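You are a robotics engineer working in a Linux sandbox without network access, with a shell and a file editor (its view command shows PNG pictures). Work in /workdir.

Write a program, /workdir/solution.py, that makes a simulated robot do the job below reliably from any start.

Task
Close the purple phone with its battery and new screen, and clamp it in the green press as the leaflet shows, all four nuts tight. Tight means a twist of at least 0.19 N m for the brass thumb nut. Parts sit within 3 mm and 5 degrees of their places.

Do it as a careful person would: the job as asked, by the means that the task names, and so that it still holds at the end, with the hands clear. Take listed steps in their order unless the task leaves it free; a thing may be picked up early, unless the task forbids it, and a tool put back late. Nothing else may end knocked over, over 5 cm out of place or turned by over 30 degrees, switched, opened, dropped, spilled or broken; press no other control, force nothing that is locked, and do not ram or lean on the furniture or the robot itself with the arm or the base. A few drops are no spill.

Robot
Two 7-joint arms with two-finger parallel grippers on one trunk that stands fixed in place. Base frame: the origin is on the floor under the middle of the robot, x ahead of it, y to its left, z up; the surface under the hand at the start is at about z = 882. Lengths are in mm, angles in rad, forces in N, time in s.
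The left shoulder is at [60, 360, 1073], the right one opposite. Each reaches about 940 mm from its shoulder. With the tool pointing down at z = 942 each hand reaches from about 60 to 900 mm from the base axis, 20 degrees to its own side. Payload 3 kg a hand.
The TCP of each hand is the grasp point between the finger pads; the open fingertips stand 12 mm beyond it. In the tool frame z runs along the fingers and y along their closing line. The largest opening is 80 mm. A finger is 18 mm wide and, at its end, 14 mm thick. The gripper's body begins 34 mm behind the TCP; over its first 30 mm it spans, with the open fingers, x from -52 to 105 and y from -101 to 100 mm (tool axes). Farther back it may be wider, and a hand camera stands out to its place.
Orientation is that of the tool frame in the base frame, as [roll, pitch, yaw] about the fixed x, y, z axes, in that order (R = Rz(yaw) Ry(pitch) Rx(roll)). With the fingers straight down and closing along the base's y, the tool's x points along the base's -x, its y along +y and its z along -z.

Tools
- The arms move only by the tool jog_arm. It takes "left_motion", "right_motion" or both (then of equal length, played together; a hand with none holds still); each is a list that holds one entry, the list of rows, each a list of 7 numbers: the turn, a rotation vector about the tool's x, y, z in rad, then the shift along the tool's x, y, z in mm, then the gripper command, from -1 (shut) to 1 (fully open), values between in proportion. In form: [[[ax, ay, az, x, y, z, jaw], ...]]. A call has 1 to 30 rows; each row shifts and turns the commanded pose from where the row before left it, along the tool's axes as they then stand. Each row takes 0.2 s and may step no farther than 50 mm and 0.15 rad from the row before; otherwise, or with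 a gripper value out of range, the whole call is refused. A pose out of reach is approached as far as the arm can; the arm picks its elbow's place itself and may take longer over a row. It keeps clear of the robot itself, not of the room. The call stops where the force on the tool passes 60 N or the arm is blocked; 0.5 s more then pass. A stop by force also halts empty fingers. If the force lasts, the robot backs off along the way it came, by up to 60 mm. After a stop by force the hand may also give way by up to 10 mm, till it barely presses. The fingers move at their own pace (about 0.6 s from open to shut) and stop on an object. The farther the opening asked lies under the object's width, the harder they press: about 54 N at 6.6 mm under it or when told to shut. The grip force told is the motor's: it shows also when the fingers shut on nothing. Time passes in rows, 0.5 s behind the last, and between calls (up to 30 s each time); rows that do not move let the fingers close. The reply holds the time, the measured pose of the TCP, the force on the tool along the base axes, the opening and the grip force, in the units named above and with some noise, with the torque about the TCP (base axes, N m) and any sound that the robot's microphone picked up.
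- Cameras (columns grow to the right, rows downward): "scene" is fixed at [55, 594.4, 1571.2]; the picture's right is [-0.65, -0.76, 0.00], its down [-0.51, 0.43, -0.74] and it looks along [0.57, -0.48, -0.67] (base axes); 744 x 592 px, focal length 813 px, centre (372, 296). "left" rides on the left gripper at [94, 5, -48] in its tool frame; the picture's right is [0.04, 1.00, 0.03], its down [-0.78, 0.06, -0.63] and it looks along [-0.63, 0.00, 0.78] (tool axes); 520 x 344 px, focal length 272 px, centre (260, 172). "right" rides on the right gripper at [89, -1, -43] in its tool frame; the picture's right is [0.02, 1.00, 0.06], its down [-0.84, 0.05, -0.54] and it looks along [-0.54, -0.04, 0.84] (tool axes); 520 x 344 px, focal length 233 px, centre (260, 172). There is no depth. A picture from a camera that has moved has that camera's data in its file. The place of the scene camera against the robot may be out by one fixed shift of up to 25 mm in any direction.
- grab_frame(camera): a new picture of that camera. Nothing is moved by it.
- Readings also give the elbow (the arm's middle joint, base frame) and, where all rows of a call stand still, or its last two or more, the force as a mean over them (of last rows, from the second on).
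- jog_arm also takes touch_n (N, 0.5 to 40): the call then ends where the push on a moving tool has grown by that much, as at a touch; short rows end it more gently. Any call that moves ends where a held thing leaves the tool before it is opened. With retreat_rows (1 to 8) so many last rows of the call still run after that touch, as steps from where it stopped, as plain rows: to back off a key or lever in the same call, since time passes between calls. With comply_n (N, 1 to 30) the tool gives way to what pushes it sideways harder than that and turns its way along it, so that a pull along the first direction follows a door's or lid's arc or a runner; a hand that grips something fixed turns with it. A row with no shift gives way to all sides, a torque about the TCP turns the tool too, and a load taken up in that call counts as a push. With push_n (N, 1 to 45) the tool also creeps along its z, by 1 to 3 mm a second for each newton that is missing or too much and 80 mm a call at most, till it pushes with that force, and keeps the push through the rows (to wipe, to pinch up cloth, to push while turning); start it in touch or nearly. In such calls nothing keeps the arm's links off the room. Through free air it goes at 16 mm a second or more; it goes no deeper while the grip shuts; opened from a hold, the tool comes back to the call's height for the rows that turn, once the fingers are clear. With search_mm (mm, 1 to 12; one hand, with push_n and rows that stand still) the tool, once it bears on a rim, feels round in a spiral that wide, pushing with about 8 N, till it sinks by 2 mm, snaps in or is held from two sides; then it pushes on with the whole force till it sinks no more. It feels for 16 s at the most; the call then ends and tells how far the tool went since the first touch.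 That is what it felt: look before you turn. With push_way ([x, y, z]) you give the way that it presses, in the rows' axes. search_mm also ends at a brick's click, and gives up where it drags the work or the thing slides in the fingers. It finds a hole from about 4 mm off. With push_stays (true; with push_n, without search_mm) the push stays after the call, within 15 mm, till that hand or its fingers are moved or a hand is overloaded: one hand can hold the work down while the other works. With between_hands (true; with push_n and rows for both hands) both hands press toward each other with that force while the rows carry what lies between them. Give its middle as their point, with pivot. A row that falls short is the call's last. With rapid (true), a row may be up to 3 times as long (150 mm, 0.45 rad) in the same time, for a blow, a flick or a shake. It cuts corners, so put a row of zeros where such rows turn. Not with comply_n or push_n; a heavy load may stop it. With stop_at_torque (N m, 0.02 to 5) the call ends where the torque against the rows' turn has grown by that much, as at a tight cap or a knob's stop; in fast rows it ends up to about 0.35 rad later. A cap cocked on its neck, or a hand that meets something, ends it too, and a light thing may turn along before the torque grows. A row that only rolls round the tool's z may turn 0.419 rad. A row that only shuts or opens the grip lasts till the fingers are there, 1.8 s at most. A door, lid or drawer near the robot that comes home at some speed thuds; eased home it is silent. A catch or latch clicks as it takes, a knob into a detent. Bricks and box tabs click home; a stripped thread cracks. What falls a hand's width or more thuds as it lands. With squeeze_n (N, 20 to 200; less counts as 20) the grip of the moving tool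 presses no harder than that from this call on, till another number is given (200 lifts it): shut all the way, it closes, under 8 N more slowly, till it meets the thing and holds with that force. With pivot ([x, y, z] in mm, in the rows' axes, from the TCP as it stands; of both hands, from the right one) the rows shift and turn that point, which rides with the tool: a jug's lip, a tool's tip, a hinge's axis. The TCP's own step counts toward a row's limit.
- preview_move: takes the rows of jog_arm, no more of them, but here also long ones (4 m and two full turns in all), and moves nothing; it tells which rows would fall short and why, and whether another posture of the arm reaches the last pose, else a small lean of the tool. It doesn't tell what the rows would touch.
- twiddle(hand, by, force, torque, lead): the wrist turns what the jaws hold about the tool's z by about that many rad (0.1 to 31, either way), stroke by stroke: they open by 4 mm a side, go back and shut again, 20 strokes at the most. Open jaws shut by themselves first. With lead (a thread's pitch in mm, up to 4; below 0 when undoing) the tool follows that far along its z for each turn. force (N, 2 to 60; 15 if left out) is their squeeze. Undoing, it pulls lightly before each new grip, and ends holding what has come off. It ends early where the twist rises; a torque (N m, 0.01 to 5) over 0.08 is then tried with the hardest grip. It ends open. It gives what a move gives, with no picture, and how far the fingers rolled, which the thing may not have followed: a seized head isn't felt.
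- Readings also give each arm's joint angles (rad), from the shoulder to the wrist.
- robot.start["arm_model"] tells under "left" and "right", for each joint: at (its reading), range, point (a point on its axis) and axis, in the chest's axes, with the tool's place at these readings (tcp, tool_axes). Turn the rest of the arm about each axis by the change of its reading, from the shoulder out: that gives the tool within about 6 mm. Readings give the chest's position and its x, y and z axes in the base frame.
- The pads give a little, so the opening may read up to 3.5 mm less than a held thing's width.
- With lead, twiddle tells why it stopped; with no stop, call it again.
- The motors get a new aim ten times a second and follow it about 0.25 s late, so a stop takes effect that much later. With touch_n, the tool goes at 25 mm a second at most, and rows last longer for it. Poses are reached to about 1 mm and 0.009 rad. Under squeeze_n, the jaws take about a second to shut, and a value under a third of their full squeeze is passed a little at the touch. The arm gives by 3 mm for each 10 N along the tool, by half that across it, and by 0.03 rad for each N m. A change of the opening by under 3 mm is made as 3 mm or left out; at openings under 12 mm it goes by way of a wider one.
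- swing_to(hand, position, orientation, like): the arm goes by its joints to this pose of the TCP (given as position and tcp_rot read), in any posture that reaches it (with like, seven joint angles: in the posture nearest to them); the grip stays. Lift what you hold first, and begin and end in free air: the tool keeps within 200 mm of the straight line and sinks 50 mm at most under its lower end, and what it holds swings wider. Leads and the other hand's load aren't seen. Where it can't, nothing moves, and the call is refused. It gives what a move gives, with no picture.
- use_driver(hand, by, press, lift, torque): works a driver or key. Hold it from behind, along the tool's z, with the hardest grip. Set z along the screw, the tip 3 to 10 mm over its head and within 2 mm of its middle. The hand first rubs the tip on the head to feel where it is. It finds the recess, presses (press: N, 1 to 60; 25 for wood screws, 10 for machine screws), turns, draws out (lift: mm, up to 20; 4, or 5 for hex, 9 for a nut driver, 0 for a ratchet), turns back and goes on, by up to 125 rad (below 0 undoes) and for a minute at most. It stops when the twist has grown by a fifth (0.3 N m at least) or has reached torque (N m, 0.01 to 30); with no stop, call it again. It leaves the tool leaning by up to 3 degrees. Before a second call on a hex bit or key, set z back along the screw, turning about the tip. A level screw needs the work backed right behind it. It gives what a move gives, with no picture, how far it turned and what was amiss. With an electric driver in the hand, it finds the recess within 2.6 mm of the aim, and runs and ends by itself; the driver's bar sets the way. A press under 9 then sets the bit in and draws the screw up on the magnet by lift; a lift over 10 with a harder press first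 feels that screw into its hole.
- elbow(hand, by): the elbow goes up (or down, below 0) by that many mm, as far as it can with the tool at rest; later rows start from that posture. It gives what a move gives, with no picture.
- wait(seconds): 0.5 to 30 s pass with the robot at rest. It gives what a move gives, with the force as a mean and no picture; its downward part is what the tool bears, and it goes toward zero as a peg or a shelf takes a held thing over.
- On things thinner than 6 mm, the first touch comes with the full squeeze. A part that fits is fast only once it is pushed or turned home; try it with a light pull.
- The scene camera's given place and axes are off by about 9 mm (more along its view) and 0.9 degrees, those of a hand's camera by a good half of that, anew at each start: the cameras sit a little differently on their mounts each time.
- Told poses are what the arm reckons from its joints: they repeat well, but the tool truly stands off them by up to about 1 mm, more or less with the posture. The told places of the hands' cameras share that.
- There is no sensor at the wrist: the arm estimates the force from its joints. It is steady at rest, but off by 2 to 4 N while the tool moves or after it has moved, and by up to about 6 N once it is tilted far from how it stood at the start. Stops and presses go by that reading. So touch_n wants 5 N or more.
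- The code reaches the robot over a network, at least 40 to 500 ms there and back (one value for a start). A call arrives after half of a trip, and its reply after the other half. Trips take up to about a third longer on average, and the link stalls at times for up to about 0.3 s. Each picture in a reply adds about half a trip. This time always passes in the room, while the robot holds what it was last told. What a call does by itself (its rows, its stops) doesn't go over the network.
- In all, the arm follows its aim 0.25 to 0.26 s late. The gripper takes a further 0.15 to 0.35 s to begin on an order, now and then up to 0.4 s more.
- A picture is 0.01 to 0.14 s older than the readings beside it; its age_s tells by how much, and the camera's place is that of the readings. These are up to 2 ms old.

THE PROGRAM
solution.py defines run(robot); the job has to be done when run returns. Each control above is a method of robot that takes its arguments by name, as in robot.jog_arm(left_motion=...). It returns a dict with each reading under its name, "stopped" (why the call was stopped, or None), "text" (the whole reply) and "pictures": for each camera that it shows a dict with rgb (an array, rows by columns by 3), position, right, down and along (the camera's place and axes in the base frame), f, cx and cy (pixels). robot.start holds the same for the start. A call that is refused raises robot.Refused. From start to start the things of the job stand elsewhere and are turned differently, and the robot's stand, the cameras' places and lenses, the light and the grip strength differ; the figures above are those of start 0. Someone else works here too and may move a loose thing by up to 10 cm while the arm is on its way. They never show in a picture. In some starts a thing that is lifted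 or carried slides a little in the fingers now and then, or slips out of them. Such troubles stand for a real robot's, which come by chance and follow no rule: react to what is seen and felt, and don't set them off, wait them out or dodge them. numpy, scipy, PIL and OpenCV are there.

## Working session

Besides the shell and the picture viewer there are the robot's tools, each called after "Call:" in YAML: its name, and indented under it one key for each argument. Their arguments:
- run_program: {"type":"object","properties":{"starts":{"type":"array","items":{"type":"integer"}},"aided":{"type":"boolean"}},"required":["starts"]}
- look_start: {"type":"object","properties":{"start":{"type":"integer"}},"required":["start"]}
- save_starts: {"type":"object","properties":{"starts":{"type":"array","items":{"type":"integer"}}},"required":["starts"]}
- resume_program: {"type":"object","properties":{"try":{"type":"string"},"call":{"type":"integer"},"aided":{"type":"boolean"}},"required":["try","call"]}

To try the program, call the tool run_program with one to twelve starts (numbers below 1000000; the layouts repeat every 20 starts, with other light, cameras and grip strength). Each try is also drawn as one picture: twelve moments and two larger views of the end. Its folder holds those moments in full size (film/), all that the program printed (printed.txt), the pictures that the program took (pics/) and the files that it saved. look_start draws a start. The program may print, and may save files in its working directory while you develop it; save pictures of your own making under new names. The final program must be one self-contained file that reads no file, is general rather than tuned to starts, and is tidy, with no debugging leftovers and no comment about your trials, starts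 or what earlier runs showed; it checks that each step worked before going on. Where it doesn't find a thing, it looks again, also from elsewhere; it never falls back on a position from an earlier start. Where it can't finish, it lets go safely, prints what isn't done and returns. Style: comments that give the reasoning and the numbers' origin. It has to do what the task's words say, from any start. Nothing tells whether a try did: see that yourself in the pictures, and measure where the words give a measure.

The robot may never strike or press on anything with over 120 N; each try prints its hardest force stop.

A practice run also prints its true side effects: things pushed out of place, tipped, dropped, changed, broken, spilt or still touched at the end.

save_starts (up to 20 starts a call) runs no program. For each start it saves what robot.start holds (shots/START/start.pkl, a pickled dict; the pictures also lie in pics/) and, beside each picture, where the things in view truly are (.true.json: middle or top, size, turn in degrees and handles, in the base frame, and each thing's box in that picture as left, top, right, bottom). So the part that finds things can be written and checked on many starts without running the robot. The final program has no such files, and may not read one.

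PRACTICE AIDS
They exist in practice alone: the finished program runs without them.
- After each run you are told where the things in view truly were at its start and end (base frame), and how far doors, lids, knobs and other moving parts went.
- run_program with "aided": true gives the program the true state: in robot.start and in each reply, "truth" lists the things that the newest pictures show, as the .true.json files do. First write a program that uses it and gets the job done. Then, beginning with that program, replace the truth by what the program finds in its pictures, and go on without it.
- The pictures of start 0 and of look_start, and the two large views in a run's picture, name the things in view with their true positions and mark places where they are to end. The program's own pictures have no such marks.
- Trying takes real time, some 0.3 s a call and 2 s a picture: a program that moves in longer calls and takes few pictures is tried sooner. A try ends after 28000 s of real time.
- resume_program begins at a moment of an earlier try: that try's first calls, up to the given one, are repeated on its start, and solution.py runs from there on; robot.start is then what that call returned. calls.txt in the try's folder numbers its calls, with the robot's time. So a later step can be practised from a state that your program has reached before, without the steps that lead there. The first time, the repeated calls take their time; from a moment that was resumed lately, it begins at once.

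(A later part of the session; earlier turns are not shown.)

```bash
cd /workdir && cat src/50_job.py
```

```text
# ----------------------------------------------------------------- the job

class Grip:
    """How a part is held."""

    def __init__(self, spans, tips, spare, squeeze, play=0.0):
        self.spans = spans  # between the fingers: across the part and, if that fits the hand, along it
        self.tips = tips  # the fingertips' height over its underside
        self.spare = spare  # how much higher they may stay and still hold it
        self.squeeze = squeeze  # N; 20 is the gentlest there is, 200 the full grip
        self.play = play  # how far from its middle the fingers may take it


GRIPS = {
    PAD: Grip([59], 0.8, 2.5, 20, play=20),
    PHONE: Grip([59], 1.2, 3.0, 25, play=20),
    BATTERY: Grip([50, 62], 1.0, 1.8, 20, play=16),
    SCREEN: Grip([58.4], -0.7, 2.0, 20, play=20),  # so thin that the tips reach past it, beside its pedestal
    PLATE: Grip([HANDLE_WIDTH], 11, 8.0, 200),
    SPACER: Grip([20], 1.2, 3.0, 40),  # firmly, or a touch on the stud cocks it between the pads
    NUT: Grip([27.6], 4.0, 5.5, 20),
}
GAP = 8.0  # the open jaws leave half of this on each side of a part
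CARRY = 92.0  # over the bench; the studs end at 60 mm and a nut on them at 73
LEAD = 1.25 / (2 * np.pi)  # an M8 thread, per radian
FREE_TURN = 4.6 * 2 * np.pi  # a nut meets its spacer 6 to 7 mm down the stud, after five turns or more
FLAT = np.pi / 2  # a nut offers the jaws the same faces again after a quarter turn
TIGHT = 0.33  # N m: the 0.19 asked for, and the 0.11 that the torque reading may be off, and a little more


class Place:
    """Where a part belongs: on or in which thing, at which offset, and how deep under the mouth of its guides."""

    def __init__(self, host, offset, depth):
        self.host, self.offset, self.depth = host, offset, depth

    @property
    def pose(self):
        return self.host.pose @ shift(*self.offset)


def hand_points(opening):
    """Points on the underside of the hand, in the tool frame."""
    points = []
    for middle, half, _ in hand_solids(opening):
        ticks = [np.linspace(-size, size, int(size / 4) + 3) for size in half[:2]] + [[half[2]]]
        points.append(middle + np.stack(np.meshgrid(*ticks), -1).reshape(-1, 3))
    return np.vstack(points)


class Job:
    def __init__(self, robot):
        self.left, self.right = self.arms = Arm(robot, "left"), Arm(robot, "right")
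        self.scene = Scene()
        self.press = None
        self.arm = None  # the one that is over the work; the other is parked
        self.balked = []  # tool poses at which a grasp has failed

    # ---- getting about

    def travel(self, arm, target, height=CARRY + FINGERTIP):
        """Goes to the target by way of a height that clears everything on the bench."""
        waypoints = [shift(z=self.scene.bench + height - pose[2, 3]) @ pose for pose in (arm.aim, target)
                     if pose[2, 3] < self.scene.bench + height - 3]
        arm.go(*waypoints, target)

    def park(self, arm):
        way = 1 if arm is self.left else -1
        aside = max(way * self.press.pose[1, 3] + 350, 380)
        self.travel(arm, shift(380, way * aside, self.scene.bench + 320) @ DOWN)
        arm.straighten()  # or its shoulder may stand in the other hand's way

    def engage(self, arm):
        if self.arm is not arm:
            self.park(self.right if arm is self.left else self.left)
            self.arm = arm

    def engage_for(self, pose):
        """Takes the arm that reaches the pose best, but does not change arms without need."""
        self.engage(max(self.arms, key=lambda arm: (arm.ease(pose), arm is self.arm)))

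    def view(self, arm, point, distance, angle, lean=0.0):
        """Takes a picture of the point, from this distance and with the hand at this heading."""
        hand = turn(z=angle) @ turn(y=lean) @ DOWN
        # The camera sits at about (90, 0, -45) in the tool frame. Between 0 and 50 degrees
        # from the fingers' line it sees the bench, beyond that the fingers.
        sighted = np.array([90, 0, -45]) + distance * np.array([-np.sin(0.5), 0, np.cos(0.5)])
        arm.opening = 80.0
        self.travel(arm, arm.within_reach(shift(*point) @ hand @ shift(*-sighted)))
        return arm.look()

    # ---- finding the work

    def survey(self):
        """Looks over the bench in front of the robot, finds the press and calibrates both cameras on it."""
        scene = self.scene
        shots = []
        for lean, x in ((0.25, 470), (0.15, 620), (0.45, 330)):
            for arm, y in ((self.right, -170), (self.left, 230)):
                shots.append(self.view(arm, [x, y, scene.bench], 410, 0, lean))
                scene.find(PRESS, shots[-1])
            if scene.things and len(shots) > 2:
                break
        else:
            raise Trouble("the press is not to be seen")
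        self.press = scene.things[0]
        self.press.loose = False
        for arm in self.arms:
            self.engage(arm)
            self.calibrate(arm)
        scene.find_back(self.press, shots)
        for shot in shots:
            scene.refresh(shot)
        note("survey missing", {model.name: scene.missing(model) for model in KIT if scene.missing(model)})

    def calibrate(self, arm):
        """Finds where the camera truly sits on the hand: only then does the press stand still in all views."""
        scene, press, known = self.scene, self.press, self.press.pose
        inner = np.sign(arm.twist_range.mean())  # the way in which the wrist has room
        doubt = LYING * ([1, 1, 2, 1, 1, 1] if arm is self.arms[0] else [0.1, 0.1, 0.1, 1, 1, 0.05])
        shots = []
        for aside, distance, angle, lean in ((0, 260, 0, 0.4), (0, 200, 1.7, 0), (0, 200, 0.85, 0.3),
                                             (55, 200, 0, 0), (-55, 200, 0, 0), (0, 165, 0, 0)):
            shots.append(self.view(arm, outward(press.pose, [-10, aside, BASE_TOP]), distance,
                                   heading(press.pose) + inner * angle, lean))
            if len(shots) < 3:
                scene.fit(press, shots, doubt, FAR, calibrate=True)
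            share = scene.fit(press, shots, doubt, calibrate=True)
            note("  cal", share, step_between(np.eye(4), arm.eye.error) * [1, 1, 1, 1e3, 1e3, 1e3], scene.scale * 100, press.pose, level=len(shots) < 6)
        if share < 0.55:
            raise Trouble(f"the {arm.side} camera could not be calibrated")
        if arm is self.arms[0]:
            scene.bench, scene.scale_doubt = press.pose[2, 3], 1e-6
        else:  # each arm's told poses are off in their own way
            arm.bias = known @ np.linalg.inv(press.pose)
            note("  bias", step_between(known, press.pose) * [1, 1, 1, 1e3, 1e3, 1e3])
            arm.aim, press.pose = arm.bias @ arm.aim, known

    def search(self, model):
        """Looks over the bench, piece by piece, until all parts of this kind are accounted for."""
        scene, shots = self.scene, []
        spots = [self.press.pose @ shift(x, y) for x in (0, 170) for y in (130, -60, -270)]
        for spot in sorted(spots, key=lambda spot: level_distance(spot, self.arm.aim)):
            self.engage_for(spot)
            shots.append(self.view(self.arm, spot[:3, 3], 270, heading(self.press.pose), 0.1))
            scene.refresh(shots[-1])
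            if not scene.missing(model):
                return
        scene.find_fallen(model, shots)
        if not scene.loose(model):
            raise Trouble(f"no {model.name} is to be seen")

    def follow_press(self, shot, in_full=False):
        """Measures the press anew, as it stands loose. Only a shot that shows it in full can follow it far."""
        scene, press, before = self.scene, self.press, self.press.pose
        share = scene.fit(press, [shot], STANDING, NARROW if in_full else NARROW[1:])
        if in_full:
            scene.refit(press, [shot], share, [before] + scene.candidates(PRESS, shot, scene.bench, 2, []), PUSHED)
        note("  press", in_full, share, step_between(before, press.pose) * [1, 1, 1, 1e3, 1e3, 1e3], press.pose, truth=press)
        lost = scene.belies(press, shot)
        change, press.pose = press.pose @ np.linalg.inv(before), before
        if lost:
            raise Trouble("the press is not where it was")
        self.move_press(change)

    def look_at_press(self, angle=0.0):
        shot = self.view(self.arm, outward(self.press.pose, [-10, 0, BASE_TOP]), 190, heading(self.press.pose) + angle)
        self.follow_press(shot, in_full=True)
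        return shot

    def move_press(self, change):
        """Notes that the press has moved, with all that is in it."""
        for thing in self.scene.things:
            if not thing.loose:
                thing.pose = change @ thing.pose

    # ---- taking a part

    def choose(self, things, goal):
        """Takes the arm and returns the thing that suit each other and the goal best."""
        def merit(pair):
            arm, thing = pair
            fetch, bring = arm.ease(thing.pose), arm.ease(goal)
            return 10 * min(fetch, 0) + min(fetch, bring), arm is self.arm, -level_distance(thing.pose, goal)

        arm, thing = max(((arm, thing) for arm in self.arms for thing in things), key=merit)
        self.engage(arm)
        return thing

    def grasps(self, thing):
        """The ways to take the thing: the tool's pose in its frame, and the span between the fingers."""
        model, grip, scale = thing.model, GRIPS[thing.model], self.scene.scale
        tips = grip.tips * scale
        if model.symmetry:
            ways = [(turn(z=quarter * np.pi / 2 + half) @ shift(x, 0, tips), span)
                    for quarter, span in enumerate(grip.spans) for half in (0, np.pi)
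                    for x in {0, grip.play, -grip.play}]
        elif tilt(thing.pose) < TIPPED:
            ways = [(turn(z=spin) @ shift(z=tips), grip.spans[0]) for spin in np.arange(36) * np.pi / 18]
        else:  # from straight above, by the ends of its level diameter
            level = np.linalg.inv(thing.pose) @ shift(*self.scene.middle(thing) - 4 * UP)
            facing = np.arctan2(thing.pose[1, 2], thing.pose[0, 2])
            halves = (np.pi,) if tilt(thing.pose) > 1 else (np.pi, 0)  # it is righted best if it faces the camera
            ways = [(level @ turn(z=facing + half), grip.spans[0]) for half in halves]
        return [(way @ shift(z=FINGERTIP) @ DOWN, span * scale) for way, span in ways]

    def plan_grasp(self, thing, goal, shot):
        """Settles on the grasp that keeps best clear of the neighbours, the mat's edge and the leaflet."""
        scene, arm = self.scene, self.arm
        others = [other for other in scene.things + scene.pedestals if other is not thing]

        def merit(way):
            grasp, span = way
            tool = thing.pose @ grasp
            points = outward(tool, hand_points(span + GAP))
            in_mat = (points[:, 2] < scene.bench + MAT - 1) * sample(shot.colour("blue"), shot.pixels(points)[None])
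            wrist = min(arm.wrist_room(tool), arm.wrist_room(self.turned(thing.model, goal, grasp) @ grasp))
            failures = sum(level_distance(tool, pose) < 10 and abs(wrap(heading(tool) - heading(pose), np.pi)) < 0.5
                           for pose in self.balked)
            # All in mm of clearance, of which 5 are plenty. A straight wrist and a central hold settle the ties.
            return (min(scene.clearance(points, others), 5) + 0.25 * min(scene.room(points), 20)
                    - min(0.4 * in_mat.sum(), 6) - 6 * failures + 30 * min(wrist - 0.3, 0)
                    - abs(wrap(heading(tool) - heading(self.press.pose))) - 0.1 * np.hypot(*grasp[:2, 3]))

        thing.grasp, thing.span = max(self.grasps(thing), key=merit)
        note("  grasp", thing.pose @ thing.grasp, "clear", scene.clearance(outward(thing.pose @ thing.grasp, hand_points(thing.span + GAP)), others), "room", scene.room(outward(thing.pose @ thing.grasp, hand_points(thing.span + GAP))), "merit", merit((thing.grasp, thing.span)))

    def turned(self, model, goal, grasp):
        """Of the goal's equivalent turns, the one that suits the wrist."""
        if model is NUT:  # wound back, so that the first stroke is a long one
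            return goal @ turn(z=self.arm.twist_range[1] - 0.4 + self.arm.bearing(goal) - heading(goal @ grasp))
        if not model.symmetry:
            return goal @ turn(z=-heading(grasp))
        return min((goal @ turn(z=angle) for angle in np.arange(0, 6, model.symmetry)),
                   key=lambda pose: abs(wrap(heading(pose @ grasp) - heading(goal))))

    def give_up_on(self, thing, shot):
        """Someone has moved the thing. It is forgotten, and the same shot may show where it is now."""
        self.scene.things.remove(thing)
        self.scene.refresh(shot)
        raise Trouble(f"the {thing.model.name} is not where it was")

    def approach(self, thing, goal):
        """Measures the thing and its neighbours from afar, and the thing again with the hand just over it."""
        scene, arm = self.scene, self.arm
        far = self.view(arm, thing.pose[:3, 3], 200, heading(self.press.pose))
        if not scene.confirm(thing, far, anyhow=True):
            self.give_up_on(thing, far)
        for other in scene.things:
            if other.loose and other is not thing and level_distance(other.pose, thing.pose) < 110:
                scene.confirm(other, far, NARROW)
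        scene.refresh(far)
        shots = [far]
        for _ in range(3):  # it may take two views to show that it is tipped, which calls for another grasp
            planned = thing.pose
            self.plan_grasp(thing, goal, far)
            arm.opening = thing.span + GAP
            self.travel(arm, thing.pose @ thing.grasp @ shift(z=-38))
            shots.append(arm.look())
            scene.measure(thing, shots, anyhow=True)
            note("  lies", [round(scene.edge_share(thing, [shot]), 2).item() for shot in shots], thing.pose, truth=thing)
            if scene.edge_share(thing, shots[-1:]) < 0.45:
                self.give_up_on(thing, shots[-1])
            if tilt(np.linalg.inv(planned) @ thing.pose) < 0.1:
                return
        raise Trouble(f"it cannot be told how the {thing.model.name} lies")

    def pick(self, thing):
        """Puts the fingers round the thing, grips it and lifts it off."""
        scene, arm, grip = self.scene, self.arm, GRIPS[thing.model]
        tool = thing.pose @ thing.grasp
        self.balked.append(tool)
        short = arm.feel(tool @ shift(z=-25), tool, force=8)
        note("  short", short, step_between(tool, arm.pose) * [1, 1, 1, 1e3, 1e3, 1e3], arm.reading("ft_force"))
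        if short > grip.spare:
            raise Trouble(f"the fingers met something beside the {thing.model.name}")
        thing.grasp = np.linalg.inv(thing.pose) @ arm.pose
        # Shut all the way, the jaws would fold a pad once it begins to bow.
        arm.set_jaws(thing.span - 2.5 if thing.model is PAD else 0.0, squeeze_n=grip.squeeze)
< truncated lines 280-293 >
...e Trouble(f"the {self.arm.load.model.name} is not between the fingers")

    def release(self):
        if self.arm.load:
            self.arm.set_jaws(self.arm.load.span + GAP)
            self.arm.load = None

    def let_go(self):
        """Opens the jaws and lifts the hand clear."""
        self.release()
        rise = self.scene.bench + CARRY + FINGERTIP - self.arm.aim[2, 3]
        if rise > 3:
            self.arm.go(shift(z=rise) @ self.arm.aim)

    def set_aside(self):
        """Stands the held thing on a vacant pedestal, from where either arm can take it afresh."""
        scene, arm, thing = self.scene, self.arm, self.arm.load
        others = [other for other in scene.things if other is not thing]

        def merit(pose):  # free, in reach, and as far as may be from the press and the leaflet
            top = pose[None, :3, 3]
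            return (scene.clearance(top, others) > 20, min(arm.ease(pose) for arm in self.arms) > 0,
                    min(level_distance(pose, self.press.pose), scene.room(top)))

        spot = max((pedestal.pose for pedestal in scene.pedestals
                    if not thing.model.symmetry or pedestal.model is PEDESTALS[thing.model]), key=merit)
        if thing.model.symmetry:
            spot = self.turned(thing.model, spot, thing.grasp)
            tool = spot @ thing.grasp
        else:  # a tipped part is righted as far as the hand can lean this low, and falls flat from there
            spot = shift(*spot[:3, 3]) @ turn(z=heading(self.press.pose))
            lean = np.clip(np.arctan2(thing.grasp[2, 0], -thing.grasp[2, 2]), -0.3, 0.65)
            middle = UP * thing.model.height / 2
            tool = spot @ shift(*middle) @ turn(y=lean) @ DOWN @ shift(*-inward(thing.grasp, middle))
        self.travel(arm, shift(z=20) @ tool, CARRY + FINGERTIP + GRIPS[thing.model].tips)
        short = arm.feel(shift(z=-PEDESTAL) @ tool, force=7, stride=2)
        note("  aside", tool, short - PEDESTAL, truth=thing)
        thing.pose, thing.loose = shift(z=min(short - PEDESTAL, 0)) @ spot, True

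    def clear_hand(self):
        """Leaves the hand empty and high, whatever state a broken-off step has left it in."""
        if self.arm.load and self.holds():
            self.set_aside()
        elif self.arm.load:
            self.scene.things.remove(self.arm.load)
        self.let_go()

    # ---- putting it in

    def measure_held(self, thing, host):
        """Measures how the thing sits in the fingers now and, in the same picture, what it is to go into."""
        self.check_hold()
        scene, shot = self.scene, self.arm.look()
        thing.pose = before = shot.tool @ np.linalg.inv(thing.grasp)
        if thing.model.symmetry:
            share = scene.fit(thing, [shot], HELD, WIDE[2:])
            share = scene.refit(thing, [shot], share, [before], SLID, FAR + WIDE)
        else:  # often only its near rim shows, which cannot tell forward from down; it is down that things slide
            share = scene.fit(thing, [shot], HELD_ROUND, WIDE[2:])
        note("  held", share, step_between(before, thing.pose) * [1, 1, 1, 1e3, 1e3, 1e3], self.arm.width, self.arm.reading("finger_force"), truth=thing)
        thing.grasp = np.linalg.inv(thing.pose) @ shot.tool
        self.follow_press(shot)
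        if host is not self.press:  # the phone has half a millimetre of play between the guides
            scene.fit(host, [shot], STANDING, NARROW[1:])
            note("  host", scene.edge_share(host, [shot]), step_between(self.press.pose, host.pose) * [1, 1, 1, 1e3, 1e3, 1e3], truth=host)

    def insert(self, thing, place):
        """Carries the thing over its place, lines it up there and lowers it until it touches."""
        arm, model = self.arm, thing.model
        if not model.symmetry:  # a round part's frame is turned to the hand's
            thing.grasp = turn(z=-heading(thing.grasp)) @ thing.grasp
        spin = np.linalg.inv(place.pose) @ self.turned(model, place.pose, thing.grasp)

        def tool(height, ahead=0.0):
            return place.pose @ spin @ shift(ahead, 0, height) @ thing.grasp

        self.travel(arm, tool(self.scene.bench + CARRY - place.pose[2, 3]), CARRY + thing.grasp[2, 3])
        self.measure_held(thing, place.host)
        for ahead in (0, 0, 1.3, -1.3):  # the jaws centre it sideways, so a miss is most likely a lengthwise one
            arm.go(tool(place.depth + 5), stride=20)
            self.measure_held(thing, place.host)
            note("  off", ahead, step_between(tool(place.depth + 5), arm.pose) * [1, 1, 1, 1e3, 1e3, 1e3])
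            # The fingers come to rest on the phone's rim before the battery is down.
            end = place.depth + FINGERTIP - thing.grasp[2, 3] if model is BATTERY else 0
            short = arm.feel(tool(place.depth + 3, ahead), tool(end - 2, ahead), force=10, stride=2) - 2
            note("  down", short, step_between(tool(end), arm.pose) * [1, 1, 1, 1e3, 1e3, 1e3], arm.reading("ft_force"), arm.width)
            # From half way down its guides it slides the rest by itself.
            if short < max(3.5, place.depth / 2) and (model is not NUT or self.start_thread(thing)):
                thing.pose = place.pose @ spin
                return
            self.check_hold()
            arm.go(shift(z=tool(place.depth + 5)[2, 3] - arm.aim[2, 3]) @ arm.aim, stride=10)
        raise Trouble(f"the {model.name} does not go in")

    def sits(self, thing, shot):
        """Whether the shot shows the thing at its pose, within the task's 3 mm and 5 degrees."""
        goal, flat = thing.pose, thing.model.symmetry > 0
        share = self.scene.fit(thing, [shot], np.repeat([3, 0.02 if flat else 1e-6], 3))
        match = self.scene.colour_match(thing, shot)[0]
        miss = np.abs(step_between(goal, thing.pose))
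        note("  inspect", share, self.scene.colour_match(thing, shot), step_between(goal, thing.pose) * [1, 1, 1, 1e3, 1e3, 1e3], truth=thing)
        thing.pose = goal
        # One picture tells height and tilt less well, and a spacer is no whiter than the plate under it.
        return share > 0.55 and (match > 0.4 or not flat) and np.all(miss < [3, 3, 5, 0.12, 0.12, 0.087])

    def take_stock(self, thing, place):
        """Looks at the press after a try. Tells whether the thing is in its place, be it put or fallen there."""
        scene, shot = self.scene, self.look_at_press()
        if thing.loose:
            return False
        if thing in scene.things:
            if not thing.model.symmetry:  # a spacer that went down its stud, or a nut that held when pulled
                return True
            scene.things.remove(thing)
        thing.pose = place.pose
        if thing.model is not NUT and (self.sits(thing, shot) or self.sits(thing, self.look_at_press(-0.6))):
            scene.things.append(thing)
        return thing in scene.things

    def add(self, model, place):
        """Brings one part of this kind to its place in the press."""
        scene, thing, trouble = self.scene, None, "it does not sit right"
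        for _ in range(8):
            try:
                self.clear_hand()
                if thing and self.take_stock(thing, place):
                    return thing
                note("ADD", model.name)
                if scene.missing(model):
                    self.search(model)
                goal, loose = place.pose, scene.loose(model)
                thing = self.choose([thing] if thing in loose else loose, goal)
                self.approach(thing, goal)
                self.pick(thing)
                # If it is held askew, or the place is the other arm's, the next try begins by setting it aside.
                if tilt(thing.grasp) < 0.1 and self.arm.ease(goal) >= 0:
                    self.insert(thing, place)
                    self.release()
            except Trouble as latest:
                note("TROUBLE", latest)
                trouble = latest
        raise Trouble(f"a {model.name} could not be put in: {trouble}")

    # ---- the nuts

    def stroke(self, nut, angle, stride=ROW_ROLL, **options):
        """Turns the gripped nut by the angle, or as far as the wrist can. Tells why the robot stopped early."""
        arm = self.arm
        before, end = arm.twist(arm.pose), arm.twist_range[0]
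        angle = min(angle, before - end - 0.3, 1.1 * (arm.wrist - end - 0.25))  # other joints do a tenth of a roll
        stopped = arm.roll(angle, angle * LEAD * self.scene.scale, stride, **options)
        nut.turned += before - arm.twist(arm.pose)
        note("  stroke", angle, nut.turned / 2 / np.pi, bool(stopped), arm.pose, arm.reading("ft_force"), arm.wrist, arm.width, truth=nut, level=1)
        return stopped

    def start_thread(self, nut):
        """Gives a nut that bears on its stud a first turn, and tries with a light pull whether it has taken."""
        arm = self.arm
        self.check_hold()
        nut.turned = 0.0
        self.stroke(nut, 2 * np.pi, 0.3)
        seat = shift(z=arm.pose[2, 3] - arm.aim[2, 3]) @ arm.aim
        arm.play([shift(z=2.5) @ seat] * 2)  # the arm gives by this much at 8 N
        rise = arm.pose[2, 3] - seat[2, 3]
        note("  pull", rise, arm.reading("ft_force"))
        arm.play([seat])
        self.check_hold()
        return rise < 0.7

    def nut_pose(self, nut):
        """Where the turns so far have brought the nut from its pose on top of the stud."""
        return nut.pose @ shift(z=-nut.turned * LEAD * self.scene.scale) @ turn(z=-nut.turned)

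    def nut_hold(self, nut, angle):
        """The tool's pose on the nut's flats, with the wrist wound back for a stroke of this angle."""
        arm = self.arm
        twist = min(arm.twist_range.mean() + (angle + FLAT) / 2, arm.twist_range[1] - 0.3)
        hold = self.nut_pose(nut) @ shift(z=GRIPS[NUT].tips + FINGERTIP) @ DOWN
        return hold @ turn(z=FLAT * np.ceil((arm.twist(hold) - twist) / FLAT))

    def reach_nut(self, nut, angle):
        """Puts the open fingers round a nut on its stud. Turning the others may have shifted the press."""
        self.engage_for(nut.pose)
        scene, arm = self.scene, self.arm
        arm.opening = nut.span + GAP
        self.travel(arm, shift(z=35) @ self.nut_hold(nut, angle))
        shot, seen = arm.look(), Thing(NUT, self.nut_pose(nut))
        scene.things.remove(nut)
        share = scene.fit(seen, [shot], PUSHED)
        scene.things.append(nut)
        note("  nut", share, seen.pose[:3, 3] - self.nut_pose(nut)[:3, 3], seen.pose, truth=seen)
        if share < 0.5:
            raise Trouble("a nut is not to be seen on its stud")
        self.move_press(seen.pose @ np.linalg.inv(self.nut_pose(nut)))
        if arm.feel(shift(z=20) @ self.nut_hold(nut, angle), self.nut_hold(nut, angle), force=10) > 4:
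            raise Trouble("the fingers do not get round a nut")

    def grip_nut(self, nut, squeeze):
        self.arm.set_jaws(0.0, squeeze_n=squeeze)
        self.arm.load = nut
        self.check_hold()

    def run_down(self, nut):
        """Spins the nut down, stroke by stroke, until it is just short of its spacer."""
        self.reach_nut(nut, FREE_TURN - nut.turned)
        arm = self.arm
        for _ in range(9):
            self.grip_nut(nut, GRIPS[NUT].squeeze)
            self.stroke(nut, FREE_TURN - nut.turned, stop_at_torque=0.6)
            self.release()
            if nut.turned > FREE_TURN - 0.5:
                return
            arm.correct_aim(0.6)
            hold = self.nut_hold(nut, FREE_TURN - nut.turned)
            arm.roll(arm.twist(arm.aim) - arm.twist(hold), end=hold)

    def tighten(self, nut):
        """Turns the nut on by a third of a turn at most. Tells whether it took the twist of a tight one."""
        self.reach_nut(nut, 2.4)
        arm = self.arm
        self.grip_nut(nut, 200)
        # Slowly, as the arm stops late and the press slides on the bench from 0.7 N m on.
        if not self.stroke(nut, 2.2, 0.04, stop_at_torque=0.4):
            return False
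        self.stroke(nut, 0.07, 0.03)  # the stop has eased the arm; load it again to read the twist at rest
        held = arm.reading("ft_torque")[2]
        self.release()
        note("  twist", held - arm.reading("ft_torque")[2], nut.turned / 2 / np.pi, truth=nut)
        return held - arm.reading("ft_torque")[2] > TIGHT

    def clamp(self, nuts):
        """Takes the nuts crosswise, round after round, so that the plate goes down evenly, until all stay tight."""
        pending, failures = list(nuts), 0
        for _ in range(48):
            nut = pending.pop(0)
            note("NUT", nuts.index(nut))
            before, tight = nut.turned, False
            try:
                if nut.turned < FREE_TURN - 0.5:
                    self.run_down(nut)
                else:
                    tight = self.tighten(nut)
                self.let_go()
            except Trouble as trouble:
                note("TROUBLE", trouble)
                self.let_go()
                failures += 1
                if failures > 5:
                    raise
                self.look_at_press()
            if nut.turned - before > 0.6:  # more than the give of arm and pads: that may have eased the others
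                pending += [other for other in nuts if other not in pending + [nut]]
            if not tight:
                pending.append(nut)
            if not pending:
                return
        raise Trouble(f"{len(pending)} of the nuts do not get tight")

    # ---- the whole

    def work(self):
        """The leaflet's steps. Each part's height is the sum of those under it."""
        def place(host, x, y, height, mouth):
            return Place(host, np.array([x, y, height]) * self.scene.scale, (mouth - height) * self.scene.scale)

        self.survey()
        press = self.press
        self.add(PAD, place(press, 0, 0, BASE_TOP, GUIDE_TOP))
        phone = self.add(PHONE, place(press, 0, 0, 20.0, GUIDE_TOP))
        self.add(BATTERY, place(phone, BAY_MIDDLE, 0, BAY_FLOOR, PHONE.height))
        self.add(SCREEN, place(press, 0, 0, 27.6, GUIDE_TOP))
        self.add(PAD, place(press, 0, 0, 30.4, GUIDE_TOP))
        self.add(PLATE, place(press, 0, 0, 36.2, STUD_TOP))
        for x, y in STUDS:
            self.add(SPACER, place(press, x, y, 44.2, STUD_TOP))
        self.clamp([self.add(NUT, place(press, x, y, STUD_TOP - 0.5, STUD_TOP)) for x, y in STUDS])

    def withdraw(self):
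        """Puts down what is still held and takes the hand away from the work."""
        if self.arm:
            self.clear_hand()
            self.park(self.arm)


def run(robot):
    job = Job(robot)
    try:
        job.work()
        print("The phone is closed and clamped, all four nuts are tight.")
    except Trouble as trouble:
        print(f"Not done, the phone is not clamped: {trouble}.")
    try:
        job.withdraw()
    except Trouble as trouble:
        print(f"The hand could not be taken clear: {trouble}.")
```

```bash
cd /workdir && sed -n 275,298p src/50_job.py; cat src/30_vision.py
```

```text
        if short > grip.spare:
            raise Trouble(f"the fingers met something beside the {thing.model.name}")
        thing.grasp = np.linalg.inv(thing.pose) @ arm.pose
        # Shut all the way, the jaws would fold a pad once it begins to bow.
        arm.set_jaws(thing.span - 2.5 if thing.model is PAD else 0.0, squeeze_n=grip.squeeze)
        note("  gripped", arm.width, thing.span, arm.reading("finger_force"))
        arm.load, thing.loose = thing, False
        self.check_hold()
        self.balked.pop()
        scene.leave_pedestal(thing)
        arm.go(shift(z=10) @ arm.aim, stride=10)

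    def holds(self):
        """The pads give, so the opening reads up to 3.5 mm less than what is held; a nut's flats take 2 more."""
        return -5.5 < self.arm.width - self.arm.load.span < 2.5 and self.arm.reading("finger_force") > 3

    def check_hold(self):
        if not self.holds():
            raise Trouble(f"the {self.arm.load.model.name} is not between the fingers")

    def release(self):
        if self.arm.load:
            self.arm.set_jaws(self.arm.load.span + GAP)
            self.arm.load = None
# ------------------------------------------------------------------ seeing

FINGERTIP = 12.0  # beyond the TCP


def hand_solids(opening):
    """Camera, body, cable box and fingers in the tool frame, from the robot's description."""
    boxes = [([95, 0, -60], [22, 22, 24]), ([0, 0, -64], [28, 101, 30]), ([-40, 0, -58], [12, 25, 22])]
    for side in (1, -1):
        boxes.append(([0, side * (opening / 2 + 7), 2], [9.5, 7, 10]))
        boxes.append(([0, side * (opening / 2 + 14), -21], [11, 14, 13]))
    return [(np.array(middle, float), np.array(half, float), 0.0) for middle, half in boxes]


def ramp(value, low, high):
    return np.clip((value - low) / (high - low), 0, 1)


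class Eye:
    """What has been learnt about one camera."""

    def __init__(self):
        self.error = np.eye(4)  # its true pose in the frame of its told pose
        self.grey = None  # the colour in which it shows the bench


class Shot:
    """One picture, with colours relative to the bench's, and the hand that took it."""

    def __init__(self, picture, eye, tool, opening, bias=np.eye(4)):
        self.eye, self.tool, self.opening = eye, tool, opening
        self.told = np.eye(4)
        self.told[:3] = np.stack([picture[key] for key in ("right", "down", "along", "position")], axis=1)
        self.told = bias @ self.told
        self.focal = picture["f"]
        self.centre = np.array([picture["cx"], picture["cy"]]) - 0.5  # pixel 0 spans 0 to 1
        rgb = cv2.GaussianBlur(np.asarray(picture["rgb"], np.float32), (0, 0), 0.6)
        if eye.grey is None:
            eye.grey = self._bench_colour(rgb)
        self.rgb = rgb / eye.grey
        self.sway = np.zeros(6)  # the arm's own error in this posture, while several shots are fitted together
        self._colours = None

    @staticmethod
    def _bench_colour(rgb):
        """Most of a wide view is bench, wall and paper: the commonest hue is grey under this light."""
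        pixels = rgb.reshape(-1, 3)[::7] + 1
        pixels = pixels[pixels.sum(1) > np.percentile(pixels.sum(1), 40)]
        hues = pixels / pixels.sum(1, keepdims=True)
        spread = np.linalg.norm(hues - np.median(hues, axis=0), axis=1)
        return np.median(pixels[spread < np.median(spread)], axis=0)

    @property
    def camera(self):
        return self.told @ self.eye.error @ from_step(self.sway)

    def pixels(self, points):
        seen = inward(self.camera, points)
        return self.centre + self.focal * seen[..., :2] / np.maximum(seen[..., 2:], 1)

    def inside(self, pixels, margin):
        return np.all((pixels > margin) & (pixels < np.array(self.rgb.shape[1::-1]) - 1 - margin), axis=-1)

    def shows(self, points):
        """Which points are in the picture and not behind the hand."""
        seen = self.inside(self.pixels(points), 3)
        seen[seen] = ~hidden_by(hand_solids(self.opening)[1:], inward(self.tool, points[seen]),
                                inward(self.tool, self.camera[:3, 3]), 1.0).any(1)
        return seen

    def colour(self, name):
        """For each pixel, from 0 to 1, how clearly it has the named colour."""
        if self._colours is None:
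            red, green, blue = np.moveaxis(self.rgb, -1, 0)
            most, least = self.rgb.max(-1), self.rgb.min(-1)
            size = most + 0.15  # keeps the grain of dark pixels from passing for a hue
            neutral = ramp((most - least) / size, 0.36, 0.22)
            self._colours = {
                "red": ramp((red - green) / size, 0.3, 0.45) * ramp((green - blue) / size, 0.2, 0.1),
                "yellow": ramp((np.minimum(red, green) - blue) / size, 0.12, 0.24),
                "green": ramp((green - np.maximum(red, 0.92 * blue)) / size, 0.05, 0.13)
                * ramp((green - blue) / size, 0.0, 0.05),
                "blue": ramp((np.minimum(blue, 1.25 * green) - red) / size, 0.15, 0.28)
                * ramp((blue - green) / size, -0.06, 0.0),
                "purple": ramp((np.minimum(1.15 * red, blue) - green) / size, 0.03, 0.12)
                * ramp((blue - green) / size, 0.08, 0.16),
                "dark": ramp(most, 0.7, 0.5) * ramp((most - least) / size, 0.3, 0.18),
                "pale": neutral * ramp(most, 0.55, 0.75),
                "white": ramp(np.log(least + 0.1), np.log(0.3), np.log(2.0)),
            }
        return self._colours[name]


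def sample(image, pixels, outside=cv2.BORDER_REPLICATE):
    pixels = np.ascontiguousarray(pixels, np.float32)
    return cv2.remap(image, pixels, None, cv2.INTER_LINEAR, borderMode=outside)


def hidden_by(solids, points, viewpoint, grow):
    """For each point and solid: does the solid's box cut the line from the point to the viewpoint?"""
    middles = np.array([middle for middle, _, _ in solids])
    halves = np.array([half for _, half, _ in solids]) + grow
    ways = unit(viewpoint - points)[:, None] + 1e-9
    one, other = (middles - halves - points[:, None]) / ways, (middles + halves - points[:, None]) / ways
    enter, leave = np.minimum(one, other).max(-1), np.maximum(one, other).min(-1)
    return (leave > np.maximum(enter, 1.5)) & (enter < np.linalg.norm(viewpoint - points, axis=1)[:, None])


# How far a pose may be off, along and about the thing's own x, y and z.
LYING = np.array([15, 15, 6, 0.002, 0.002, 0.3])
ANYHOW = np.array([15, 15, 15, 0.4, 0.4, 0.4])
STANDING = np.array([0.3, 0.3, 0.02, 0.0001, 0.0001, 0.003])
PUSHED = np.array([8, 8, 0.02, 0.0001, 0.0001, 0.08])
HELD = np.array([1, 1, 0.1, 0.003, 0.02, 0.01])
HELD_ROUND = np.array([0.15, 0.3, 2, 0.0001, 0.0001, 0.0001])
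SLID = np.array([5, 0.5, 3, 0.005, 0.2, 0.01])
SWAY = np.array([0.25] * 3 + [0.001] * 3)  # a told tool pose is true to about 1 mm at worst
MOUNT = np.array([5, 5, 12, 0.012, 0.012, 0.012])  # a hand camera's told place; it is worst along the view
# How far an edge is sought (pixels), round by round.
FAR, WIDE, NARROW = (30, 22), (14, 10, 7, 5, 3.5, 2.5, 2), (6, 4, 3, 2, 2)
LEAFLET_GAP, LEAFLET_LEAN = 15.0, 0.4  # the leaflet leans back from just behind the long mat
TIPPED = 0.2  # a round part that leans more than this cannot be taken along its axis


class Scene:
    """The things found so far, and the means to find and measure them."""

    def __init__(self):
        self.scale, self.scale_doubt = 0.97, 0.05  # until the press is measured
        self.things, self.pedestals = [], []
        self.bench = 880.0  # the height of its top: as the task tells it, until the press is measured
        self.back = shift(x=1000)  # on the far edge of the long mat, with x toward the leaflet

    def solids(self, thing):
        return [(middle * self.scale, half * self.scale, corner * self.scale)
                for middle, half, corner in thing.model.solids]

    def middle(self, thing):
        return outward(thing.pose, UP * thing.model.height * self.scale / 2)

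    def loose(self, model):
        return [thing for thing in self.things if thing.model is model and thing.loose]

    def missing(self, model):
        return KIT[model] - sum(thing.model is model for thing in self.things)

    def _in_sight(self, thing, shot, points):
        """Which of the thing's points are in the picture, and neither behind the hand nor behind another thing."""
        seen = shot.shows(points)
        for other in self.things:
            if other is not thing and level_distance(other.pose, thing.pose) < 160:
                viewpoint = inward(other.pose, shot.camera[:3, 3])
                seen[seen] = ~hidden_by(self.solids(other), inward(other.pose, points[seen]), viewpoint, 0).any(1)
        return seen

    def _visible_edges(self, thing, shot):
        """The model's edge points that this shot shows, with their tangents, normals and tints."""
        axis, tangent, faces, least, bevel, tint, owner = np.split(thing.model.edges, [3, 6, 9, 10, 11, 14], axis=1)
        viewpoint = shot.camera[:3, 3]
        normal = unit(np.cross(tangent, inward(thing.pose, viewpoint) - axis * self.scale))
        local = (axis + bevel * normal) * self.scale
        keep = np.flatnonzero((normal * faces).sum(1) > least[:, 0])
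        keep = keep[self._in_sight(thing, shot, outward(thing.pose, local[keep]))]
        own = hidden_by(self.solids(thing), local[keep] + 0.6 * normal[keep], inward(thing.pose, viewpoint), 0)
        own[np.arange(len(keep)), owner[keep, 0].astype(int)] = False
        keep = keep[~own.any(1)]
        return local[keep], tangent[keep], normal[keep], tint[keep]

    def _match_edges(self, thing, shot, reach):
        """Seeks each visible edge across its run. Gives its point, the way sought and the miss (NaN: none found)."""
        local, tangent, normal, tint = self._visible_edges(thing, shot)
        if not len(local):
            return local, np.zeros((0, 2)), np.zeros(0)
        pixels, ahead, outside = (shot.pixels(outward(thing.pose, local + d)) for d in (0, tangent, normal))
        along = unit(ahead - pixels)
        across = along[:, ::-1] * [1, -1]
        across *= np.sign((across * (outside - pixels)).sum(1, keepdims=True))
        offsets = np.arange(-reach - 1, reach + 1.1, 0.5)
        line = pixels[:, None] + offsets[:, None] * across[:, None]
        profile = sum(sample(shot.rgb, line + side * along[:, None]) for side in (-1, 0, 1)) / 3
        change = profile[:, :-2] - profile[:, 2:]
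        strength = np.where(tint.any(1)[:, None], (change * tint[:, None]).sum(2), np.linalg.norm(change, axis=2))
        before, here, after = strength[:, :-2], strength[:, 1:-1], strength[:, 2:]
        offsets = offsets[2:-2]
        # Grain makes steps of up to 0.03 of the bench's brightness per pixel.
        merit = here * ((here >= before) & (here > after) & (here > 0.035)) * np.exp(-2 * (offsets / reach) ** 2)
        best = np.arange(len(local)), merit.argmax(1)
        bend = np.minimum(before[best] - 2 * here[best] + after[best], -1e-6)
        miss = offsets[best[1]] + 0.25 * (before[best] - after[best]) / bend
        return local, across, np.where(merit[best] > 0, miss, np.nan)

    def _edge_equations(self, thing, shot, reach):
        """The misses, and how they change with the thing's pose, the camera's pose and the scale."""
        local, across, miss = self._match_edges(thing, shot, reach)
        found = np.isfinite(miss)
        local, across, miss = local[found], across[found], miss[found]
        relative = np.linalg.inv(shot.camera) @ thing.pose
        seen = outward(relative, local)
        slope = np.c_[across, -(across * seen[:, :2]).sum(1) / seen[:, 2]] * shot.focal / seen[:, 2:]
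        own = slope @ relative[:3, :3]
        return miss, np.c_[own, np.cross(local, own)], -np.c_[slope, np.cross(seen, slope)], (own * local).sum(1)

    def fit(self, thing, shots, doubt, reaches=WIDE, calibrate=False):
        """Moves the thing's pose onto the edges in the shots; `calibrate` also fits the camera's mount and the scale.

        Unknowns: the pose (6), the mount (6), the scale (1), and each shot's sway (6 each).
        Returns the share of the visible edges that lie within a pixel of the model.
        """
        eye, first = shots[0].eye, thing.pose
        fixed = 1e-6
        doubts = np.r_[doubt[:5], doubt[5] if thing.model.symmetry else fixed,
                       np.r_[MOUNT, self.scale_doubt] if calibrate else [fixed] * 7,
                       np.tile(SWAY if len(shots) > 1 else [fixed] * 6, len(shots))]
        for reach in reaches:
            rows, misses = [], []
            for index, shot in enumerate(shots):
                miss, by_pose, by_camera, by_scale = self._edge_equations(thing, shot, reach)
                row = np.zeros((len(miss), len(doubts)))
                row[:, :13] = np.c_[by_pose, by_camera, by_scale]
                row[:, 13 + 6 * index:19 + 6 * index] = by_camera
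                rows.append(row * doubts)
                misses.append(miss)
            rows, misses = np.vstack(rows), np.concatenate(misses)
            strain = np.r_[step_between(first, thing.pose), step_between(np.eye(4), eye.error) * calibrate, 0,
                           np.concatenate([shot.sway for shot in shots])] / doubts
            step = np.zeros(len(doubts))
            for spread in np.array([1, 0.5, 0.3, 0.25]) * reach:  # Cauchy weights shed the wrong matches
                weighted = rows.T / (1 + ((misses - rows @ step) / spread) ** 2) ** 2
                step = np.linalg.solve(weighted @ rows + np.eye(len(doubts)), weighted @ misses - strain)
            step *= doubts
            thing.pose = thing.pose @ from_step(step[:6])
            if calibrate:
                eye.error = eye.error @ from_step(step[6:12])
                self.scale *= 1 + step[12]
            for index, shot in enumerate(shots):
                shot.sway = shot.sway + step[13 + 6 * index:19 + 6 * index]
        share = self.edge_share(thing, shots)
        for shot in shots:
            shot.sway = np.zeros(6)
        return share

    def refit(self, thing, shots, share, starts, doubt, reaches=WIDE):
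        """After a poor fit, tries again from other poses and with more freedom. Only a clear gain is kept."""
        if share < 0.75:
            least, best = max(share + 0.15, 0.65), thing.pose
            for thing.pose in starts:
                tried = self.fit(thing, shots, doubt, reaches)
                if tried > least and thing.pose[2, 2] > -0.25:
                    share, least, best = tried, tried, thing.pose
                    note("  refit", thing.model.name, share, best)
            thing.pose = best
        return share

    def edge_share(self, thing, shots):
        misses = np.concatenate([self._match_edges(thing, shot, 2)[2] for shot in shots])
        return np.sum(np.abs(misses) < 1) / max(len(misses), 10)

    def belies(self, thing, shot):
        """Whether the shot ought to show much of the thing's edges, and does not."""
        return len(self._visible_edges(thing, shot)[0]) > 100 and self.edge_share(thing, [shot]) < 0.25

    def colour_match(self, thing, shot):
        """How well the colours at the thing's pose suit it (1 at best), and the share of it that is in sight."""
        match, sight = 0.0, []
        for colour, weight, points in thing.model.patches:
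            points = outward(thing.pose, points * self.scale)
            seen = self._in_sight(thing, shot, points)
            if seen.any():
                match += weight * sample(shot.colour(colour), shot.pixels(points[seen])[None]).mean()
            if weight > 0:
                sight.append(seen.mean())
        return match, min(sight)

    def candidates(self, model, shot, foot, count, others):
        """The likeliest poses at this height, clear of the others: the colour patches are slid over a plan view."""
        cell = np.clip(model.length / 35, 1.5, 3.5)
        camera = shot.camera[:3, 3]
        radius = 1.7 * (camera[2] - foot)  # flatter views than 30 degrees tell too little
        ticks = np.arange(-radius, radius, cell)
        grid = np.stack(np.meshgrid(camera[0] + ticks, camera[1] + ticks, [foot], indexing="ij"), -1)[:, :, 0]
        seen = shot.shows(grid.reshape(-1, 3)).reshape(grid.shape[:2]) & (inward(self.back, grid)[..., 0] < 45)
        if not seen.any():
            return []
        left, top, columns, rows = cv2.boundingRect(seen.astype(np.uint8))
        grid, seen = grid[top:top + rows, left:left + columns], seen[top:top + rows, left:left + columns]
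        border = int(np.hypot(model.length + 30, model.width + 30) / 2 / cell) + 4
        headings = np.arange(0, model.symmetry, 0.12) if model.symmetry else [0.0]
        scores = np.zeros((len(headings), rows, columns), np.float32)
        for colour, weight, points in model.patches:
            points = points[:24 if model.symmetry else None] * self.scale
            layer = sample(shot.colour(colour), shot.pixels(grid + UP * points[0, 2]))
            layer *= weight / len(points)
            layer[~seen] = unseen = layer[seen].mean()
            layer = np.pad(layer, border, constant_values=unseen)
            for score, angle in zip(scores, headings):
                for row, column, _ in np.rint(outward(turn(z=angle), points) / cell).astype(int) + border:
                    score += layer[row:row + rows, column:column + columns]
        best, poses = scores.max(0) * seen * (inward(self.back, grid)[..., 0] < LEAFLET_GAP), []
        while len(poses) < count and best.max() > 0.2:
            row, column = np.unravel_index(best.argmax(), best.shape)
            if self.clearance(grid[row, column][None] + UP * model.height / 2, others) > min(model.width / 4, 8):
                poses.append(shift(*grid[row, column]) @ turn(z=headings[scores[:, row, column].argmax()]))
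            best[np.linalg.norm(grid - grid[row, column], axis=-1) < 0.8 * model.width] = 0
        return poses

    def measure(self, thing, shots, reaches=WIDE, anyhow=False):
        """Fits a loose thing; with `anyhow` it need not lie level."""
        before, middle = thing.pose, shift(z=thing.model.height / 2)
        share = self.fit(thing, shots, LYING if tilt(before) < 0.03 else ANYHOW, reaches)
        if not anyhow:
            return share
        tips = [turn()] if thing.model.symmetry else [
            turn(lean * np.cos(way), lean * np.sin(way)) for lean in (0.7, 1.5) for way in np.arange(8) * np.pi / 4]
        return self.refit(thing, shots, share, [before @ middle @ tip @ np.linalg.inv(middle) for tip in tips], ANYHOW)

    def confirm(self, thing, shot, reaches=WIDE, anyhow=False):
        """Measures the thing and tells how well its edges and colours show: 0, with its pose unchanged, if not."""
        before = thing.pose
        share = self.measure(thing, [shot], reaches, anyhow)
        match, sight = self.colour_match(thing, shot)
        note("  confirm", thing.model.name, share, match, sight, thing.pose, level=1)
        if share > 0.5 and share * min(match, 1) > 0.4 and sight > 0.4:
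            return share * min(match, 1)
        thing.pose = before
        return 0

    def refresh(self, shot):
        """Forgets the loose things that a close shot shows to be gone, and looks in it for those that are missing."""
        for thing in [thing for thing in self.things if thing.loose and level_distance(thing.pose, shot.camera) < 200]:
            match, sight = self.colour_match(thing, shot)
            if sight > 0.9 and match < 0.3 and not self.confirm(thing, shot):
                note("  gone", thing.model.name, thing.pose, match, truth=thing)
                self.things.remove(thing)
        for model in KIT:
            self.find(model, shot)

    def find(self, model, shot):
        """Looks for the missing parts of this kind, at the height at which they are laid out."""
        if not self.missing(model):
            return
        foot = self.bench + (0 if model is PRESS else PEDESTAL - 1 if model.symmetry else MAT - 1)
        for pose in self.candidates(model, shot, foot, self.missing(model) + 2, self.things):
            thing = Thing(model, pose)
            if self.missing(model) and self.confirm(thing, shot, WIDE if model.symmetry else NARROW):
                if self.clearance(self.middle(thing)[None], self.things) > 2:
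                    note("  found", model.name, thing.pose, truth=thing, level=1)
                    self.things.append(thing)

    def find_fallen(self, model, shots):
        """Looks for one part that may lie any way up, from the bare bench to the top of the pressure plate."""
        alike = [thing for thing in self.things if thing.model is model]
        best, least = [], 0.5
        for shot in shots:
            for height in (3, 18, 33, 48):
                for pose in self.candidates(model, shot, self.bench + height, KIT[model] + 1, alike):
                    thing = Thing(model, pose)
                    merit = self.colour_match(thing, shot)[0] > 0.4 and self.confirm(thing, shot, anyhow=True)
                    middle = self.middle(thing)
                    if merit > least and -5 < middle[2] - self.bench < 75 and not any(
                            hidden_by(self.solids(other), inward(other.pose, [2 * middle - shot.camera[:3, 3]]),
                                      inward(other.pose, shot.camera[:3, 3]), 0).any() for other in alike):
                        best, least = [thing], merit
                        note("  fallen", model.name, merit, thing.pose, truth=thing)
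        self.things += best

    def leave_pedestal(self, thing):
        """Notes the pedestal that a flat part is first taken from."""
        model = PEDESTALS.get(thing.model)
        known = [pedestal for pedestal in self.pedestals if pedestal.model is model]
        if model and len(known) < sum(other.model is thing.model and not other.loose for other in self.things):
            self.pedestals.append(Thing(model, shift(*thing.pose[:3, 3]) @ turn(z=heading(thing.pose))))

    def find_back(self, press, shots):
        """Finds the far edge of the long mat: the longest straight run of blue that ends away from the press."""
        grid = outward(press.pose, np.moveaxis(np.mgrid[100:450:2, -550:300:2, 5:6], 0, -1)[:, :, 0])
        points = []
        for shot in shots:
            seen = shot.shows(grid.reshape(-1, 3)).reshape(grid.shape[:2])
            blue = sample(shot.colour("blue"), shot.pixels(grid)) > 0.5
            points.append(grid[:-1][blue[:-1] & ~blue[1:] & seen[1:]])
        points, most = np.vstack(points), 75  # 150 mm at least
        for angle in heading(press.pose) + np.arange(-0.5, 0.5, 0.01):
            counts, bounds = np.histogram(inward(turn(z=angle), points)[:, 0], np.arange(0, 1200, 2))
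            counts = np.convolve(counts, np.ones(3), "same")
            if counts.max() > most:
                most, self.back = counts.max(), turn(z=angle) @ shift(x=bounds[counts.argmax()] + 1)
        note("back", self.back, most, inward(self.back, press.pose[:3, 3]))

    def clearance(self, points, things):
        """The least distance of the points from these things, which count as reaching down to the bench."""
        least = np.inf
        for thing in things:
            local = inward(thing.pose, points)
            local = local[np.linalg.norm(local, axis=1) < thing.model.length * 0.7 + 30]
            for middle, half, corner in self.solids(thing) if len(local) else ():
                beside = rounded_distance(local[:, :2] - middle[:2], half[:2], corner)
                least = min(least, np.maximum(beside, local[:, 2] - middle[2] - half[2]).min())
        return least

    def room(self, points):
        """The least distance of the points from the leaflet."""
        local = inward(self.back, points) - [LEAFLET_GAP, 0, self.bench]
        return (local @ [-np.cos(LEAFLET_LEAN), 0, np.sin(LEAFLET_LEAN)]).min()
```

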